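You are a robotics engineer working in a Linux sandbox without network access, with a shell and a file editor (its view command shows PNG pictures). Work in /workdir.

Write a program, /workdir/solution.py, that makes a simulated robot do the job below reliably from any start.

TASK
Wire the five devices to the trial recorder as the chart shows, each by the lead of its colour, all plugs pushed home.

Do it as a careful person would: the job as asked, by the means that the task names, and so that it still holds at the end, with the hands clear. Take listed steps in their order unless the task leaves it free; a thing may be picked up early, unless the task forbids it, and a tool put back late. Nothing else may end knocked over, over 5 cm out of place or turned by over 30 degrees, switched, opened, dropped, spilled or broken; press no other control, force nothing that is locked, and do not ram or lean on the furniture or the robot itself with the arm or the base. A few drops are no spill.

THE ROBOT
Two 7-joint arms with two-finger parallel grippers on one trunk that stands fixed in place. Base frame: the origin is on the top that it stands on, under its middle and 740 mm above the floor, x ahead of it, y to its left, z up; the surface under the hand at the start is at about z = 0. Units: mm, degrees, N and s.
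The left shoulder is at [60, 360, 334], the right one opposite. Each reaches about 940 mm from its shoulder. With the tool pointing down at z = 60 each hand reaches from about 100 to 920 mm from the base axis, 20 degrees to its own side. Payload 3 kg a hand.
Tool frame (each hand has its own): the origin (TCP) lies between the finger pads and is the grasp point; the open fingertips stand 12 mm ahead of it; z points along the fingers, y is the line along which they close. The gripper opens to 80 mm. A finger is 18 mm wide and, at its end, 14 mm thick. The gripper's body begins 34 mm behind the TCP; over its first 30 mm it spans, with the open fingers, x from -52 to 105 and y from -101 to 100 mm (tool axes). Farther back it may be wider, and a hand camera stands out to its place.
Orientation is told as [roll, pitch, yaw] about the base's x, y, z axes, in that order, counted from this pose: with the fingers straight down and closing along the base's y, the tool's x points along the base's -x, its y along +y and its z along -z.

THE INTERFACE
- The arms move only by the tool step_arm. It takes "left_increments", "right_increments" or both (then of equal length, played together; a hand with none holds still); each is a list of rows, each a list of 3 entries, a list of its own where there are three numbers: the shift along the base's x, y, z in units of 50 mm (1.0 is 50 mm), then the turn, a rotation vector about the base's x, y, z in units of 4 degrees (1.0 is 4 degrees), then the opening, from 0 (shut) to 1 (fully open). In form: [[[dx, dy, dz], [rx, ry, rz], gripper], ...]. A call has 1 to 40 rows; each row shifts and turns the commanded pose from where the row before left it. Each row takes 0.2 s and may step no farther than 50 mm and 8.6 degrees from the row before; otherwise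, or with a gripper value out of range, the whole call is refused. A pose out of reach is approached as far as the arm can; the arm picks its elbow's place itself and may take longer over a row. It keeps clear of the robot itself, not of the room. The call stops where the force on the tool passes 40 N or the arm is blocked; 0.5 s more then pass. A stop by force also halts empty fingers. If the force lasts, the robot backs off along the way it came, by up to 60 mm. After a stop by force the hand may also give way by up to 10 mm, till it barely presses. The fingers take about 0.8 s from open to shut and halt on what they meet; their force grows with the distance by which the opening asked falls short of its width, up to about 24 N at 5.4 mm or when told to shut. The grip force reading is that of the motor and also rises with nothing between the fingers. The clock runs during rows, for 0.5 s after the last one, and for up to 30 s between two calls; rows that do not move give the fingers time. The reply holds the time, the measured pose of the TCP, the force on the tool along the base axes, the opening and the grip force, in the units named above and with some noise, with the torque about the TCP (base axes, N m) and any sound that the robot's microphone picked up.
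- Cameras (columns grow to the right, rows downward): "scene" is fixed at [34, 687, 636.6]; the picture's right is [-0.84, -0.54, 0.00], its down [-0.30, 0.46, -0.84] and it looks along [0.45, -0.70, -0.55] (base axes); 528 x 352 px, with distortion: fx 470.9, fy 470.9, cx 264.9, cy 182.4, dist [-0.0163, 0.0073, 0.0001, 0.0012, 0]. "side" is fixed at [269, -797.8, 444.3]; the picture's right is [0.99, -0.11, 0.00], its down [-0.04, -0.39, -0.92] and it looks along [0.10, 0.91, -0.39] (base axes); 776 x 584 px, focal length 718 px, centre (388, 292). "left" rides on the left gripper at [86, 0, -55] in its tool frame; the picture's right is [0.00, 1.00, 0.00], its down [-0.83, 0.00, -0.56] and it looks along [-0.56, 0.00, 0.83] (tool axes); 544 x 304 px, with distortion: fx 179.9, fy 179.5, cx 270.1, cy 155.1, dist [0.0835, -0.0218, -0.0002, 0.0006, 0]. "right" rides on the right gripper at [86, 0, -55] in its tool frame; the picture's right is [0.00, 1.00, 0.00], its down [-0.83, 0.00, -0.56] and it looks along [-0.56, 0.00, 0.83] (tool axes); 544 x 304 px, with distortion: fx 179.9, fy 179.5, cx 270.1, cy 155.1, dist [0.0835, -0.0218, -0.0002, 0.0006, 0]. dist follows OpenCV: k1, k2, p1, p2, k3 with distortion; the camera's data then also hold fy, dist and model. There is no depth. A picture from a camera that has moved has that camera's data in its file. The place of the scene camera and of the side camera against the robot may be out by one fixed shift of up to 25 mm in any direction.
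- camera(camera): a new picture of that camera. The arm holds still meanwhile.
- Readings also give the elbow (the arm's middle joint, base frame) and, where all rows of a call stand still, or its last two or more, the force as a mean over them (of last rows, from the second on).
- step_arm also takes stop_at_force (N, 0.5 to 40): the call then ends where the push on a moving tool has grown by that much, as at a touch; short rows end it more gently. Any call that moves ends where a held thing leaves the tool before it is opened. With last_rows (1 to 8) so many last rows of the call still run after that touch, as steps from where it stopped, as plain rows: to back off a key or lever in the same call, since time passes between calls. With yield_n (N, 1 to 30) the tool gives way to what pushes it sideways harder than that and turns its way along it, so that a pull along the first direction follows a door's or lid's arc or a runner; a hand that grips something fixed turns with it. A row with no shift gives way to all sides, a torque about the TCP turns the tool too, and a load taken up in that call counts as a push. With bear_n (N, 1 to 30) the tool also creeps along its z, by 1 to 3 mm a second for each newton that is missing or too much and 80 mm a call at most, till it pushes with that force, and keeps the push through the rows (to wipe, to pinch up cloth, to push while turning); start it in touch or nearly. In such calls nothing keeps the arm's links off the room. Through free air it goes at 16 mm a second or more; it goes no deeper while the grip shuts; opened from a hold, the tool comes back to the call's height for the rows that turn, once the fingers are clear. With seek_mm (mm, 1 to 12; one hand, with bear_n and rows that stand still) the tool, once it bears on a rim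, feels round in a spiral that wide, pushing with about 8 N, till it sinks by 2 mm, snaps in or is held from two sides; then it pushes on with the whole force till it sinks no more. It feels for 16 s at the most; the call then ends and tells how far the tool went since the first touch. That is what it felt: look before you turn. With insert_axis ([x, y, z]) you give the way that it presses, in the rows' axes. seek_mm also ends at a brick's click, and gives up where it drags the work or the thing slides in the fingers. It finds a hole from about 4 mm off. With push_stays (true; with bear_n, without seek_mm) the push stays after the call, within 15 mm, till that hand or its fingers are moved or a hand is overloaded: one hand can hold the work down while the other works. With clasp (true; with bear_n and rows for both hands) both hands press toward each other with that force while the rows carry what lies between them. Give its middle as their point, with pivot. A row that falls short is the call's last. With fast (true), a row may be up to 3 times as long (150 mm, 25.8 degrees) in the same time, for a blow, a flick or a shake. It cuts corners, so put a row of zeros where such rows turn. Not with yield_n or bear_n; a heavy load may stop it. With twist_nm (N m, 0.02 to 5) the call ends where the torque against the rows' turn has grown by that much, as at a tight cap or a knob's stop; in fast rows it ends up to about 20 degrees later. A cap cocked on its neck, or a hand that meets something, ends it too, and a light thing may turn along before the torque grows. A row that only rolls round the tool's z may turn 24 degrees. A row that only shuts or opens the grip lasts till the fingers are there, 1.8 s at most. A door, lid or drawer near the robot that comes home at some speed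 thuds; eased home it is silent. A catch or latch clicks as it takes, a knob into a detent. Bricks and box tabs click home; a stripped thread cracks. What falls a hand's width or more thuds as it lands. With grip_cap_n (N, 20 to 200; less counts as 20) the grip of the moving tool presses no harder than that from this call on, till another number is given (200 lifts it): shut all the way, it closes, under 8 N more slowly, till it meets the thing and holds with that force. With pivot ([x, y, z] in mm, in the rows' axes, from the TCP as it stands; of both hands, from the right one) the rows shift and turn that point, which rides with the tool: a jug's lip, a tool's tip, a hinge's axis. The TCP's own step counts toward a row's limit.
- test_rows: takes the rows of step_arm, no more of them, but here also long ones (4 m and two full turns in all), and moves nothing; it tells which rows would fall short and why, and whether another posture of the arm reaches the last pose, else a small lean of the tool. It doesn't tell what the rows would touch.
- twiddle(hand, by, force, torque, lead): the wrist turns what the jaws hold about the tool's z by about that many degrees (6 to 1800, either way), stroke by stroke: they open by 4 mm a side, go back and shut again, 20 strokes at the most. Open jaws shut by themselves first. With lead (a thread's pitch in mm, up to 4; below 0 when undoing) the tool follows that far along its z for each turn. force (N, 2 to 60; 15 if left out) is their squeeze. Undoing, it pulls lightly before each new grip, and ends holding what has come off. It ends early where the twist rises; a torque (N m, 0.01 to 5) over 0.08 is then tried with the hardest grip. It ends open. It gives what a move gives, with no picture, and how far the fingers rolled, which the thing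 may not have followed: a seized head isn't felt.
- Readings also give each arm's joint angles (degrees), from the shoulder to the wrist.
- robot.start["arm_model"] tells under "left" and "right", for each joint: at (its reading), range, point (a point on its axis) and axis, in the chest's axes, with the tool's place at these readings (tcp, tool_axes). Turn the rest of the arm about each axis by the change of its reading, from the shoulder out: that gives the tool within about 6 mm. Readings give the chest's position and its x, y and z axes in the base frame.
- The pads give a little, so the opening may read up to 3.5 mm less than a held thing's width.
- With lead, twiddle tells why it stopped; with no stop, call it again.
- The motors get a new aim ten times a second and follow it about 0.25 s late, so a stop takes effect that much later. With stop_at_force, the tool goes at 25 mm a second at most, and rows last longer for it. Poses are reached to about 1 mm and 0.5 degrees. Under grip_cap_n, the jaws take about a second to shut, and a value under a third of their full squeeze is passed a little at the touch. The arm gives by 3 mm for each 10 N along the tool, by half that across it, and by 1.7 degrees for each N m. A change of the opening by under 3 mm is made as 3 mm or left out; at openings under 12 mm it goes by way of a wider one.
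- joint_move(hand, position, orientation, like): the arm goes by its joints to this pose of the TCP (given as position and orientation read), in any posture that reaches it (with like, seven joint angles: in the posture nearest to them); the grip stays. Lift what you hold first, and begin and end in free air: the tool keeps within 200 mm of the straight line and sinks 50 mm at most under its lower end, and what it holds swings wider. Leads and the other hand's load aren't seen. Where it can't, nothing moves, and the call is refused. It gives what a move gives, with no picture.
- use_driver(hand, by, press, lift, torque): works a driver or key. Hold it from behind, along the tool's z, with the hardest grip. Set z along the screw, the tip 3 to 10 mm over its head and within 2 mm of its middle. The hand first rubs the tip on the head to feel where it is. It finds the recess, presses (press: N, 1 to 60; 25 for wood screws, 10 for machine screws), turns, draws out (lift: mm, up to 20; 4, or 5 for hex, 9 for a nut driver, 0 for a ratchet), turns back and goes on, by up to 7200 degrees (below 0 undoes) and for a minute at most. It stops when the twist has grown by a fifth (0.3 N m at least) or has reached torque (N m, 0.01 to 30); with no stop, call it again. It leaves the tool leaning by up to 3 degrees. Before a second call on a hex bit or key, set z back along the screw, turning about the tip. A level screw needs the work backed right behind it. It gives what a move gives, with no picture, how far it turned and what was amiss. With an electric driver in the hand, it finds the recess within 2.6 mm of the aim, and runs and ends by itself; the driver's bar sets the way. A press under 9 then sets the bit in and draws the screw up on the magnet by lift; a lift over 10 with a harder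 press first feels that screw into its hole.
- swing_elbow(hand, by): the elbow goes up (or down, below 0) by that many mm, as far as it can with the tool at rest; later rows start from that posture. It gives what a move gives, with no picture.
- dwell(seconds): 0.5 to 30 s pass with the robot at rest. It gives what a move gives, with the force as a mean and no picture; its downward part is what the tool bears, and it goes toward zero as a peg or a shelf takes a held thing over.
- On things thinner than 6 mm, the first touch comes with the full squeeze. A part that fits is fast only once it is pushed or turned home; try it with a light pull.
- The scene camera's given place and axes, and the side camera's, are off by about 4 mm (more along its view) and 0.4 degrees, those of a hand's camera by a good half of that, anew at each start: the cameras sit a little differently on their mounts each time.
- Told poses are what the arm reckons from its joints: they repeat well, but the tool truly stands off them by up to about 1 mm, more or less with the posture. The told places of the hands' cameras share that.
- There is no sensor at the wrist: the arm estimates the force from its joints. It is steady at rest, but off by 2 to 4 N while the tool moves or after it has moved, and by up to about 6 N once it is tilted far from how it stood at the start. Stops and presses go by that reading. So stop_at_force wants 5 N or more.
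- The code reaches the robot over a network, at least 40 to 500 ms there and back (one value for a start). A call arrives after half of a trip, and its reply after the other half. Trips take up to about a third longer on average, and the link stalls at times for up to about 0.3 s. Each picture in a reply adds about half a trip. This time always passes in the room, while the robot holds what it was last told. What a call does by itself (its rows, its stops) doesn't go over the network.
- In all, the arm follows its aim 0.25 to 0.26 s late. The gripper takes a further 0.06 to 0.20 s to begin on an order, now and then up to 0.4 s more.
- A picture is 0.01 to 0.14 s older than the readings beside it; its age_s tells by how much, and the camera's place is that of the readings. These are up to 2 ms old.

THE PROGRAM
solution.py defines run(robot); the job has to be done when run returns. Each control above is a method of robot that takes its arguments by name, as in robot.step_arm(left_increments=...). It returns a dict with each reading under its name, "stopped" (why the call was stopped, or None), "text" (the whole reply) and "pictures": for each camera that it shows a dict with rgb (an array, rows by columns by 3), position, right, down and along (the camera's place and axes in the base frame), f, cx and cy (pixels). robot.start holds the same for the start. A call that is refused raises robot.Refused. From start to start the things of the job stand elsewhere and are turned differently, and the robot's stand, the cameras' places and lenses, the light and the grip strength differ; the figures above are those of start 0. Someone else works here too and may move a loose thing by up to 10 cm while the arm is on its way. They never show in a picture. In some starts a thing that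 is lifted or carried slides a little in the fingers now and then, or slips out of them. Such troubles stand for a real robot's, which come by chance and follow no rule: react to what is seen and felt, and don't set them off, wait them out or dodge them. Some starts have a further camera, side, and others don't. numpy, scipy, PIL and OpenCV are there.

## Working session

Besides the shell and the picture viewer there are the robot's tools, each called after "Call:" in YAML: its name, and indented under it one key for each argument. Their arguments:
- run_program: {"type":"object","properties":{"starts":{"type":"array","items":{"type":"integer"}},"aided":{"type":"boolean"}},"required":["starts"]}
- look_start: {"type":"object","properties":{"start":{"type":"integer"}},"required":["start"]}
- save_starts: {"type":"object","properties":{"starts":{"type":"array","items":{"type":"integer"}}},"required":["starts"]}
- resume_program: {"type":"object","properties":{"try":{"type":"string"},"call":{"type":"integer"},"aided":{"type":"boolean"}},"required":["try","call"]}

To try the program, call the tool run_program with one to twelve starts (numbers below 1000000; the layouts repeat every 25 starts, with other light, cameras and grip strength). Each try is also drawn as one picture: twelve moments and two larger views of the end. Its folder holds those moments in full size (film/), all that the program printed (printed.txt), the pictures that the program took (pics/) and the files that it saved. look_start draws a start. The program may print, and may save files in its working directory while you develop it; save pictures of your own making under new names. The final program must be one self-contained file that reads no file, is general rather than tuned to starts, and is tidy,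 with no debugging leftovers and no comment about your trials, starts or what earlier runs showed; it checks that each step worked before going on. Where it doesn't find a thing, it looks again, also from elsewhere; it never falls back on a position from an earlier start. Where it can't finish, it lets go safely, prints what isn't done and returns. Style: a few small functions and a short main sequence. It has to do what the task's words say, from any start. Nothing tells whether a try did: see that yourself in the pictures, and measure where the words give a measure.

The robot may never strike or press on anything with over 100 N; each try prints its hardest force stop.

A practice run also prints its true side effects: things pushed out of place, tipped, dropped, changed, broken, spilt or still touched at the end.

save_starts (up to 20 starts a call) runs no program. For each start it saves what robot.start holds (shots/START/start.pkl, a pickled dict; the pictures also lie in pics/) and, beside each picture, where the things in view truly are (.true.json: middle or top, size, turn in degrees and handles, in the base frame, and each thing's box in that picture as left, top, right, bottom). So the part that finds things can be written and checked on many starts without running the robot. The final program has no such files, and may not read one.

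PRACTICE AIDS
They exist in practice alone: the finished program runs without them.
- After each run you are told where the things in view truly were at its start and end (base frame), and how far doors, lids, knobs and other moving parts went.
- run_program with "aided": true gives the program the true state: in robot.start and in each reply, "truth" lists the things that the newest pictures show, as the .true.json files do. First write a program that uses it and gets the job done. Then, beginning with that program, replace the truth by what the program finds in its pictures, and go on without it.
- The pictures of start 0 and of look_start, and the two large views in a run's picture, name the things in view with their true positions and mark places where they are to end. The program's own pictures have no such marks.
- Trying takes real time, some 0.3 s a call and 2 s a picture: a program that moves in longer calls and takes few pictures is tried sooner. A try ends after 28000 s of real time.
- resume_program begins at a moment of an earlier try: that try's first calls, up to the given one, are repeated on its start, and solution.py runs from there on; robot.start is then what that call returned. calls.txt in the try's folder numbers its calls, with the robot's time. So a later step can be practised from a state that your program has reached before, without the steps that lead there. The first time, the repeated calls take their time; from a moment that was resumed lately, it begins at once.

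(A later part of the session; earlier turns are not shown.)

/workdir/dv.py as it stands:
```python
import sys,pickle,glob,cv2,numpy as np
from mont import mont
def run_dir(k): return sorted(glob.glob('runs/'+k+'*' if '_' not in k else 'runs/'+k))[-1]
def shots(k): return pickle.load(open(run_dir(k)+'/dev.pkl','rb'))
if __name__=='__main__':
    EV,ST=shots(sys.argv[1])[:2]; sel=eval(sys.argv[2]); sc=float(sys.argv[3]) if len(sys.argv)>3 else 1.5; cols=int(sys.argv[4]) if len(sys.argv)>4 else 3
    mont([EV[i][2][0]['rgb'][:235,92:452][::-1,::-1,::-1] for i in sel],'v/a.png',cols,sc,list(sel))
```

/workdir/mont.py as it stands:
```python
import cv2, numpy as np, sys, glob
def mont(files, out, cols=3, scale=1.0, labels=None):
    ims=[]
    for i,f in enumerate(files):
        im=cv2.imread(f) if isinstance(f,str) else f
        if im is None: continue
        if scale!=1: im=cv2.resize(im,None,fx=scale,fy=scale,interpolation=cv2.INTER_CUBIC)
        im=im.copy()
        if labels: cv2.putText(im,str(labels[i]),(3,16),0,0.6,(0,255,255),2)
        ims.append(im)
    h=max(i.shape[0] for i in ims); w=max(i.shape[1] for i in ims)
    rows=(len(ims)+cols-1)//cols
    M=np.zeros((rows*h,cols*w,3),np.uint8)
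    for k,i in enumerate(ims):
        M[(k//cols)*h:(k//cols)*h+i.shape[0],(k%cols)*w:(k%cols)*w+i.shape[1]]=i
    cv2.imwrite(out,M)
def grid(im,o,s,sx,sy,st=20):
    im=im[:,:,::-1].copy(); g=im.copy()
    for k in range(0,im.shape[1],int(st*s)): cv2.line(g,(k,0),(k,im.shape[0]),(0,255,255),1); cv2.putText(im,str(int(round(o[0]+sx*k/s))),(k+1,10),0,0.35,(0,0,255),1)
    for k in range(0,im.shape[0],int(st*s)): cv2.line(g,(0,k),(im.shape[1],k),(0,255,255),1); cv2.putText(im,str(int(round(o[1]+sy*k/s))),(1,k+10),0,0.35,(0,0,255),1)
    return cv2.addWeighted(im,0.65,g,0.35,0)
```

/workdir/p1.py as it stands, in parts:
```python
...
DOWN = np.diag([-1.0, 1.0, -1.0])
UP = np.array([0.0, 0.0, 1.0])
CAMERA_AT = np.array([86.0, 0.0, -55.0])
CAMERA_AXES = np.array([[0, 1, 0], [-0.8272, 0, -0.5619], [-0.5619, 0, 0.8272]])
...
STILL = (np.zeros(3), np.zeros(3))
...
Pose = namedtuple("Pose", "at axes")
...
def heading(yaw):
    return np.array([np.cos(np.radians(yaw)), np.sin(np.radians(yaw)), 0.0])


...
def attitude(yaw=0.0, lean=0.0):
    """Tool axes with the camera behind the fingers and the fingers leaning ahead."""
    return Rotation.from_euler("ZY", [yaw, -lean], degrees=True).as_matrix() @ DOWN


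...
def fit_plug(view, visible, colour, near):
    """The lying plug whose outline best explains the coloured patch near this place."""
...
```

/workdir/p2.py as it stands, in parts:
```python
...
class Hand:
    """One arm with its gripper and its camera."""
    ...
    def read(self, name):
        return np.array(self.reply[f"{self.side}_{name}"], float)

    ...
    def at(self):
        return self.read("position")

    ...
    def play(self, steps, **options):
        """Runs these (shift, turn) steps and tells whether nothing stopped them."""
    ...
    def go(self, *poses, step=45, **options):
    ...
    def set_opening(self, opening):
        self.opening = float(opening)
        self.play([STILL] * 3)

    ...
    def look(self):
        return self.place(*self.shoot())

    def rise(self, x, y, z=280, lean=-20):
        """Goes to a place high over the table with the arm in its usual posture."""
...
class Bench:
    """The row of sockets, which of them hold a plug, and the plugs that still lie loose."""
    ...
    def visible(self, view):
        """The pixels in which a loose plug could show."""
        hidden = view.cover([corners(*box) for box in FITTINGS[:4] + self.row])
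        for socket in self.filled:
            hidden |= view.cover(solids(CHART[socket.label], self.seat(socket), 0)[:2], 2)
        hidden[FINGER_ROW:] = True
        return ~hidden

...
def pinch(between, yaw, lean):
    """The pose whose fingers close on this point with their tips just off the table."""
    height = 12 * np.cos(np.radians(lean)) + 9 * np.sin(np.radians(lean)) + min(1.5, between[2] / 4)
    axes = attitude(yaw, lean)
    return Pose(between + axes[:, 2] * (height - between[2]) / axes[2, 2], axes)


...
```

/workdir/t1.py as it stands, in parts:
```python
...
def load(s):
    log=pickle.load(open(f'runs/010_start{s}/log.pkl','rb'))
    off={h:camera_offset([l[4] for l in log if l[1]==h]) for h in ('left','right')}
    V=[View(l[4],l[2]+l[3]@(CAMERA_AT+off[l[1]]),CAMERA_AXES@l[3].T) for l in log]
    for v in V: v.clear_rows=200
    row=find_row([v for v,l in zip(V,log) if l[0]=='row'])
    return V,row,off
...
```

Call:
run_program:
  starts: [0]

```text
start 0: the program ran to its end; ended at 218 s after 422 calls; force stops 0; side effects: none; picture: runs/014_start0/film.png
truly, at the start (base frame, mm): green lead middle [236.0, 91.0, 3.0]; green plug middle [354.0, 154.0, 7.0], turned -71.0 degrees; green plug middle [368.0, 109.0, 8.0], turned -72.0 degrees; blue lead middle [336.0, 249.0, 3.0]; blue plug middle [461.0, 263.0, 7.0], turned -94.0 degrees; blue plug middle [457.0, 216.0, 7.0], turned -94.0 degrees; orange lead middle [350.0, 111.0, 3.0]; orange plug middle [474.0, 121.0, 7.0], turned -96.0 degrees; orange plug middle [470.0, 73.0, 7.0], turned -97.0 degrees; red lead middle [286.0, -201.0, 3.0]; red plug middle [409.0, -256.0, 8.0], turned -124.0 degrees; red plug middle [381.0, -296.0, 8.0], turned -124.0 degrees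; black lead middle [356.0, -114.0, 3.0]; black plug middle [475.0, -148.0, 6.0], turned -117.0 degrees; black plug middle [453.0, -190.0, 6.0], turned -117.0 degrees; wiring chart middle [737.0, 15.0, 173.0], turned -89.0 degrees
truly, at the end (base frame, mm): green lead middle [236.0, 91.0, 3.0]; green plug middle [354.0, 154.0, 7.0], turned -71.0 degrees; green plug middle [368.0, 109.0, 8.0], turned -72.0 degrees; blue lead middle [336.0, 249.0, 3.0]; blue plug middle [461.0, 263.0, 7.0], turned -94.0 degrees; blue plug middle [457.0, 216.0, 7.0], turned -94.0 degrees; orange lead middle [350.0, 111.0, 3.0]; orange plug middle [474.0, 121.0, 7.0], turned -96.0 degrees; orange plug middle [470.0, 73.0, 7.0], turned -97.0 degrees; red lead middle [286.0, -201.0, 3.0]; red plug middle [409.0, -256.0, 8.0], turned -124.0 degrees; red plug middle [381.0, -296.0, 8.0], turned -124.0 degrees; black lead middle [356.0, -114.0, 3.0]; black plug middle [475.0, -148.0, 6.0], turned -117.0 degrees; black plug middle [453.0, -190.0, 6.0], turned -117.0 degrees; wiring chart middle [737.0, 15.0, 173.0], turned -89.0 degrees
```

```bash
cd /workdir && python - <<'E'
import pickle,collections,re
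o=pickle.load(open('runs/014_start0/reach.pkl','rb'))
print(collections.Counter(re.sub(r'[\d.]+','N',t)[:170] for *_,t in o).most_common(6))
D=collections.defaultdict(list)
for lean,yaw,x,y,span,t in o: D[(lean,yaw,y)].append((x,span,'fall short' in t and 'No row' not in t and 'no row' not in t))
last=None
for k,v in D.items():
    if k[:2]!=last: print(); print(k[:2],end=' '); last=k[:2]
    bad=[(x,s) for x,s,b in v if b]
    print('y%d:%s'%(k[2],''.join('x' if b else '.' for _,_,b in v))+('(%d)'%max(s for _,s in bad) if bad else ''),end=' ')
E
```

```text
[('every row is in reach', 264), ("left hand would fall short: row N, N (row N: the arm would meet the robot's body; short by N mm and N degrees; another posture of the arm reaches the last pose)", 38), ('left hand would fall short: row N, N (row N: joint N at its end (N is at the shoulder); short by N mm and N degrees; another posture of the arm reaches the last pose)', 20), ('left hand would fall short: row N, N (row N: joint N at its end (N is at the shoulder); short by N mm and N degrees; no clear posture reaches the last pose from here; it ', 18), ('left hand would fall short: row N, N (row N: joint N at its end (N is at the shoulder); short by N mm and N degrees; no clear posture reaches the last pose from here)', 18), ("left hand would fall short: row N, N (row N: the arm would meet the robot's body; short by N mm and N degrees; no clear posture reaches the last pose from here; it does w", 15)]

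(6, -70) y-150:.......... y0:.......... y100:.......... y200:xxxx......(242) y300:xxxxxx....(252) y400:xxxxxx....(257) y500:xxxxx.....(275) 
(6, 0) y-150:.......... y0:x.........(381) y100:x.........(289) y200:xxxx......(245) y300:xxxxxx....(244) y400:xxxxxx....(240) y500:xxxxx.....(253) 
(6, 70) y-150:xx........(552) y0:x.........(404) y100:x.........(311) y200:xxxx......(268) y300:xxxxxx....(262) y400:xxxxxx....(250) y500:xxxxx.....(253) 
(22, -70) y-150:.......... y0:x.........(314) y100:xx........(237) y200:xxxxx.....(229) y300:xxxxxx....(238) y400:xxxxxx....(265) y500:xxxxx.....(303) 
(22, 0) y-150:x.........(525) y0:xx........(382) y100:.......... y200:xxxxx.....(235) y300:xxxxxxx...(226) y400:xxxxxxx...(222) y500:xxxxxxx...(259) 
(22, 70) y-150:xxxxxxxx..(654) y0:xxx.......(467) y100:xx........(368) y200:xx........(280) y300:xxxxxx....(274) y400:xxxxxx....(241) y500:xxxxxx....(246) 
```

```bash
cd /workdir && sed -n 2,9p runs/013_start2/dev.txt | cut -c1-200; sed -n 22,34p runs/013_start2/calls.txt | cut -c1-220; python - <<'E'
from dv import shots
EV=shots('013_start2')[0]
print(EV[10][2][1], EV[10][2][2].round(2))
E
grep -n "grip (" runs/013_start*/dev.txt | awk '{print $3,$5,$7}' | sort -t, -k3 | awk 'NR%8==0'
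```

```text
SURVEY pic8 t31 home 0 filled 0 gre(356,75,-10) gre(349,28,-9) blu(338,186,5) blu(341,138,4) ora(400,-93,16) ora(388,-46,16) red(413,-320,-27) red(391,-362,-28) bla(334,-166,6) bla(339,-213,7)
  out
 plan left blue (337.6,186.5) yaw5 fit0.90 skew0 lean22 hold26 op31 crowd0.00 cost158 -> devCAM
 aim pic10 left blue (337.3,186.2) yaw5 fit0.92 skew0 lean22 hold26 op31 crowd0.00 cost158 -> devCAM
 take None 31.3
SURVEY pic11 t52 home 0 filled 0 gre(356,74,-9) gre(348,26,-10) blu(337,186,5) blu(341,138,5) ora(399,-93,15) ora(387,-47,16) red(412,-320,-27) red(390,-363,-28) bla(333,-167,6) bla(339,-214,7)
  out
 plan left green (348.3,26.4) yaw-10 fit0.89 skew0 lean10 hold16 op29 crowd0.00 cost196 -> recMIC
22 31.5 s camera
23 38.2 s step_arm
24 41.1 s step_arm
25 43.0 s step_arm
26 43.3 s camera
27 44.9 s step_arm
28 45.9 s step_arm
29 47.3 s step_arm
30 49.2 s step_arm
31 51.7 s step_arm
32 54.1 s step_arm
33 54.4 s camera
34 54.9 s camera
[323.6 184.9 112.6] [[-0.92 -0.08  0.37]
 [-0.07  1.    0.03]
 [-0.37  0.   -0.93]]
(304.4,97.1,13.1) 3.2 (-2.3,0.8,-0.3)
(239.0,150.4,13.3) 3.2 (1.0,0.1,2.4)
(422.7,-67.0,13.7) 0.0 (-0.3,1.2,-0.3)
(297.9,57.5,13.7) 3.1 (-0.1,0.6,4.4)
(344.2,-159.3,13.9) 2.4 (0.1,-1.3,1.8)
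(361.3,-191.7,14.2) 20.3 (-0.5,0.0,1.5)
(379.3,-22.5,14.5) 16.4 (-1.1,-1.3,-0.7)
(355.2,247.8,14.7) 13.8 (0.8,-1.3,0.0)
(451.7,328.4,14.8) 16.4 (1.2,-1.4,-0.9)
(316.2,44.0,14.9) 13.8 (1.0,1.2,0.9)
(429.8,-263.6,15.0) 13.6 (-0.9,0.4,1.9)
(351.5,-101.8,15.0) 20.1 (1.3,0.1,1.3)
(430.6,-247.0,15.1) 13.7 (-0.2,-0.6,0.3)
(360.5,182.7,15.2) 13.7 (1.1,-0.2,0.1)
(356.5,-138.1,15.3) 20.1 (0.2,0.2,-0.8)
(416.2,64.4,15.4) 16.0 (0.9,1.3,0.0)
(305.2,245.8,15.5) 16.5 (-0.1,1.0,-0.3)
(459.1,123.0,15.7) 16.4 (1.3,0.9,2.9)
(315.3,-36.1,15.9) 13.5 (-0.1,-0.3,-0.7)
(442.0,118.1,16.1) 16.2 (0.0,-0.5,-0.5)
(465.0,73.1,16.2) 16.4 (0.7,0.0,1.6)
(366.6,-255.2,16.7) 0.0 (0.8,-1.5,3.9)
```

```bash
cd /workdir && cat p1.py p2.py > solution.py && cat >> solution.py <<'E'
def run(robot):
    h=Hand(robot,'left'); h.play([STILL]); home=[5.5, -5.9, 6.0, 121.5, 0.7, 64.4, 11.2]
    def say(t): print(t,h.at,h.read('joint angles'),h.read('elbow'),h.reply['stopped'])
    say('start')
    print({k:[j['range'] for j in v['joints']] if isinstance(v,dict) and 'joints' in v else None for k,v in robot.start.get('arm_model',{}).items()})
    for x,y,yaw,lean in ((324,185,5,22),(300,230,40,22),(345,300,0,22),(300,100,0,22)):
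        ax=attitude(yaw,lean)
        for z in (150,75,35):
            h.go(Pose(np.array([x,y,z],float),ax)); say((x,y,z))
        print(h.reply['text'][-260:].replace('\n',' | '))
        if abs(h.at[2]-35)>3:
            try:
                h.reply=robot.joint_move(hand='left',position=[x,y,75],orientation=Rotation.from_matrix(ax@DOWN).as_euler('xyz',degrees=True).tolist(),like=home); say('jm')
                h.go(Pose(np.array([x,y,35.]),ax)); say('down')
            except robot.Refused as e: print('refused',e)
        h.go(Pose(np.array([x+30,y,150],float),ax)); h.rise(410,190); say('rise')
E
```

```text
(no output)
```

Call:
resume_program:
  try: "013_start2"
  call: 23

```text
start 2: the program ran to its end; ended at 103 s after 29 calls; force stops 0; side effects: none; picture: runs/015_start2/film.png
truly, at the start (base frame, mm): green lead middle [233.0, 70.0, 3.0]; green plug middle [367.0, 73.0, 8.0], turned -99.0 degrees; green plug middle [359.0, 26.0, 8.0], turned -99.0 degrees; blue lead middle [220.0, 153.0, 3.0]; blue plug middle [340.0, 187.0, 7.0], turned -85.0 degrees; blue plug middle [344.0, 139.0, 7.0], turned -85.0 degrees; orange lead middle [278.0, -101.0, 3.0]; orange plug middle [390.0, -46.0, 7.0], turned -75.0 degrees; orange plug middle [403.0, -92.0, 7.0], turned -75.0 degrees; red lead middle [294.0, -285.0, 3.0]; red plug middle [423.0, -323.0, 8.0], turned -117.0 degrees; red plug middle [401.0, -366.0, 8.0], turned -117.0 degrees; black lead middle [217.0, -205.0, 3.0]; black plug middle [334.0, -165.0, 6.0], turned -82.0 degrees; black plug middle [341.0, -213.0, 6.0], turned -83.0 degrees; wiring chart middle [689.0, -65.0, 173.0], turned -90.0 degrees
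truly, at the end (base frame, mm): green lead middle [233.0, 70.0, 3.0]; green plug middle [367.0, 73.0, 8.0], turned -99.0 degrees; green plug middle [359.0, 26.0, 8.0], turned -99.0 degrees; blue lead middle [220.0, 153.0, 3.0]; blue plug middle [340.0, 187.0, 7.0], turned -85.0 degrees; blue plug middle [344.0, 139.0, 7.0], turned -85.0 degrees; orange lead middle [278.0, -101.0, 3.0]; orange plug middle [390.0, -46.0, 7.0], turned -75.0 degrees; orange plug middle [403.0, -92.0, 7.0], turned -75.0 degrees; red lead middle [294.0, -285.0, 3.0]; red plug middle [423.0, -323.0, 8.0], turned -117.0 degrees; red plug middle [401.0, -366.0, 8.0], turned -117.0 degrees; black lead middle [217.0, -205.0, 3.0]; black plug middle [334.0, -165.0, 6.0], turned -82.0 degrees; black plug middle [341.0, -213.0, 6.0], turned -83.0 degrees; wiring chart middle [689.0, -65.0, 173.0], turned -90.0 degrees
5.1  75.4] [ 79.   12.9 -20.9 173.2  46.1 -21.3  18.6] [116.9 223.1 625.2] None
down [323.9 184.6  34.3] [ 63.7  24.  -10.1 171.5  30.4 -30.   31.5] [162.8 185.1 590. ] None
rise [409.6 190.4 279.6] [ 33.3 -13.  -10.5 138.6   5.7  72.7  20.7] [ 75.  368.1 660. ] None
(300, 230, 150) [311.9 224.4 164.4] [ 72.9 -39.  -48.7 173.8 -65.4  50.4 116.9] [ 73.1 528.  613.9] None
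(300, 230, 75) [312.4 224.9 154.6] [ 73.1 -35.9 -49.5 173.8 -67.2  47.7 118.7] [ 78.9 513.9 621.9] None
(300, 230, 35) [313.7 223.7 144.5] [ 68.3 -28.8 -43.8 173.6 -65.2  41.2 119.3] [ 76.  474.1 640. ] None
.0 | right_joint angles: [-6.4, -18.8, -4.3, 141.0, -5.1, 77.6, -8.4] | right_elbow: [35.1, -364.0, 659.9] | left joints allow a turn about the tool's z of: [40.0, 0.0] | chest position: [0.1, 0.1, 334.1] | chest axes: [[1.0, 0.0, 0.0], [0.0, 1.0, 0.0], [0.0, 0.0, 1.0]]
jm [300.3 230.1  75. ] [ 50.7  16.6  11.4 161.6 104.2 -25.8  -2.8] [154.  220.4 613.9] None
down [299.7 229.7  35.1] [ 58.2  24.1   4.5 164.4  82.8 -23.3  21.2] [162.  183.  589.2] None
rise [409.8 190.  280. ] [ 33.7 -12.9 -11.  138.5   5.8  72.8  21. ] [ 76.1 369.1 660.1] None
(345, 300, 150) [357.2 280.8 172.9] [-35.1 -68.9  78.1 173.7  84.   57.4 -32.3] [-130.   128.   464.1] None
(345, 300, 75) [356.8 281.9 165.3] [-36.9 -77.3  83.1 173.8  90.   65.1 -33.3] [-136.   111.   413.1] None
(345, 300, 35) [345.  300.   35.8] [-62.1 -52.9 118.5 166.6 135.8  35.3 -66.9] [ -5.   81.9 493. ] None
 | right_joint angles: [-6.4, -18.8, -4.3, 141.0, -5.1, 77.6, -8.4] | right_elbow: [34.9, -363.9, 660.0] | left joints allow a turn about the tool's z of: [0.0, -250.0] | chest position: [0.1, 0.1, 334.1] | chest axes: [[1.0, 0.0, 0.0], [0.0, 1.0, 0.0], [0.0, 0.0, 1.0]]
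rise [410.  190.1 280.4] [-53.2 -38.5  68.1 136.   36.6  86.1  -7.8] [ 18.  175.9 600.1] None
(300, 100, 150) [300.3  99.7 150.6] [-12.9 -63.3  92.3 164.6  81.6  42.    6.3] [-198.1  216.   472.9] None
(300, 100, 75) [299.5 100.6  74.3] [-25.2 -60.4 111.4 159.7 100.7  33.1  -3.6] [-168.9  167.1  464.1] None
(300, 100, 35) [300.6  99.8  34.7] [-50.  -43.3 130.4 152.1 111.3  10.2 -22.1] [-55.8 124.  526.9] None
 | right_joint angles: [-6.4, -18.8, -4.3, 141.0, -5.1, 77.6, -8.4] | right_elbow: [35.0, -364.0, 660.0] | left joints allow a turn about the tool's z of: [0.0, -210.0] | chest position: [0.1, 0.1, 334.1] | chest axes: [[1.0, 0.0, 0.0], [0.0, 1.0, 0.0], [0.0, 0.0, 1.0]]
rise [410.3 190.4 279.8] [-39.8 -24.5  58.5 137.1  25.3  79.    2.8] [ 34.1 247.1 638.8] None
```

```bash
cd /workdir && grep -n "SURVEY pic38" -A5 runs/013_start11/dev.txt | cut -c1-150; t=$(grep "SURVEY pic38" runs/013_start11/dev.txt | awk '{print substr($3,2)}'); awk -v t=$t '$2>t-8 && $2<t+3' runs/013_start11/calls.txt
cat p1.py p2.py > solution.py && cat >> solution.py <<'E'
def run(robot):
    h=Hand(robot,'left'); h.play([STILL]); o=Hand(robot,'right'); o.play([STILL]); o.rise(410,440,300)
    h.camera=CAMERA_AT+np.array([1.5,0,-4.6])@CAMERA_AXES
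    b=Bench(np.array([510.96,50.24,0])); at=np.array([378,324,7.]); yaw=68
    for k,(side,tip,up) in enumerate(((1,9,12),(-1,9,12),(1,13,4),(-1,6,16),(1,9,12))):
        h.opening=40; h.go(Pose(at*[1,1,0]+[0,0,150],attitude(yaw,0)),Pose(at*[1,1,0]+[0,0,75],attitude(yaw,10)))
        v=h.look(); p=fit_plug(v,b.visible(v),'blue',at); at,yaw=p.at,p.yaw
        g=pinch(at,yaw,6); h.go(g,step=15); h.set_opening(0); print(k,at.round(),round(yaw),round(p.fit,2),'width',h.read('grip_width')); h.set_opening(40)
        if k==4: break
        s=side*heading(yaw+90)
        h.go(Pose(h.at+13*s+(tip-1.5)*UP,h.axes),step=8); h.go(Pose(h.at+20*s+up*UP,h.axes),step=4); h.go(Pose(h.at+50*UP,h.axes))
E
```

```text
100:SURVEY pic38 t390 home 5 filled 5 gre(421,176,-13) gre(428,219,29) blu(375,324,71) bla(378,-86,-57) bla(505,23,-149)
101-  out dHEA:-0.5 dSTO:-1.5 rCAM:0.0 rHEA:0.0 rSTO:1.5
102- plan left blue (375.3,324.2) yaw71 fit0.82 skew0 lean22 hold26 op31 crowd0.00 cost388 -> devCAM
103- aim pic40 left blue (376.6,325.8) yaw68 fit0.83 skew0 lean22 hold26 op31 crowd0.00 cost381 -> devCAM
104-   grip (371.2,313.4,15.8) w 13.3 F (0.5,1.1,1.2)
105- take None 31.6
188 382.8 s step_arm
189 384.4 s step_arm
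190 386.3 s step_arm
191 389.6 s step_arm
192 392.0 s step_arm
193 392.2 s camera
194 392.5 s camera
```

Call:
resume_program:
  try: "013_start11"
  call: 192

```text
start 11: the program ran to its end; ended at 463 s after 40 calls; force stops 0; side effects: none; picture: runs/016_start11/film.png
truly, at the start (base frame, mm): green lead middle [312.0, 266.0, 4.0]; green plug middle [440.0, 247.0, 8.0], turned -114.0 degrees; green plug middle [430.0, 192.0, 8.0], turned -110.0 degrees; blue lead middle [358.0, 273.0, 4.0]; blue plug middle [455.0, 351.0, 7.0], turned -60.0 degrees; blue plug middle [478.0, 309.0, 7.0], turned -61.0 degrees; orange lead middle [305.0, 53.0, 3.0]; orange plug middle [413.0, 114.0, 7.0], turned -71.0 degrees; orange plug middle [430.0, 69.0, 7.0], turned -71.0 degrees; red lead middle [342.0, -169.0, 3.0]; red plug middle [469.0, -212.0, 8.0], turned -119.0 degrees; red plug middle [445.0, -254.0, 8.0], turned -119.0 degrees; black lead middle [243.0, -26.0, 3.0]; black plug middle [366.0, -11.0, 6.0], turned -93.0 degrees; black plug middle [362.0, -59.0, 6.0], turned -96.0 degrees; wiring chart middle [729.0, 43.0, 173.0], turned -91.0 degrees
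truly, at the end (base frame, mm): green lead middle [314.0, 162.0, 6.0]; green plug middle [436.0, 220.0, 8.0], turned 119.0 degrees; green plug middle [430.0, 173.0, 8.0], turned 78.0 degrees; blue lead middle [362.0, 129.0, 16.0]; blue plug middle [495.0, 50.0, 35.0], turned -90.0 degrees; blue plug middle [371.0, 284.0, 7.0], turned -31.0 degrees; orange lead middle [383.0, 182.0, 15.0]; orange plug middle [494.0, 146.0, 35.0], turned -91.0 degrees; orange plug middle [495.0, 235.0, 35.0], turned -90.0 degrees; red lead middle [382.0, -97.0, 17.0]; red plug middle [504.0, -145.0, 35.0], turned -90.0 degrees; red plug middle [503.0, -46.0, 35.0], turned -90.0 degrees; black lead middle [355.0, 34.0, 10.0]; black plug middle [493.0, 2.0, 35.0], turned -90.0 degrees; black plug middle [377.0, -86.0, 6.0], turned -145.0 degrees; wiring chart middle [729.0, 43.0, 173.0], turned -91.0 degrees
0 [376. 325.   7.] 69 0.84 width 13.3
1 [366. 309.   7.] 65 0.69 width 16.4
2 [370. 292.   7.] 64 0.92 width 16.4
3 [361. 292.   7.] 59 0.8 width 16.4
4 [370. 283.   7.] 59 0.94 width 16.4
```

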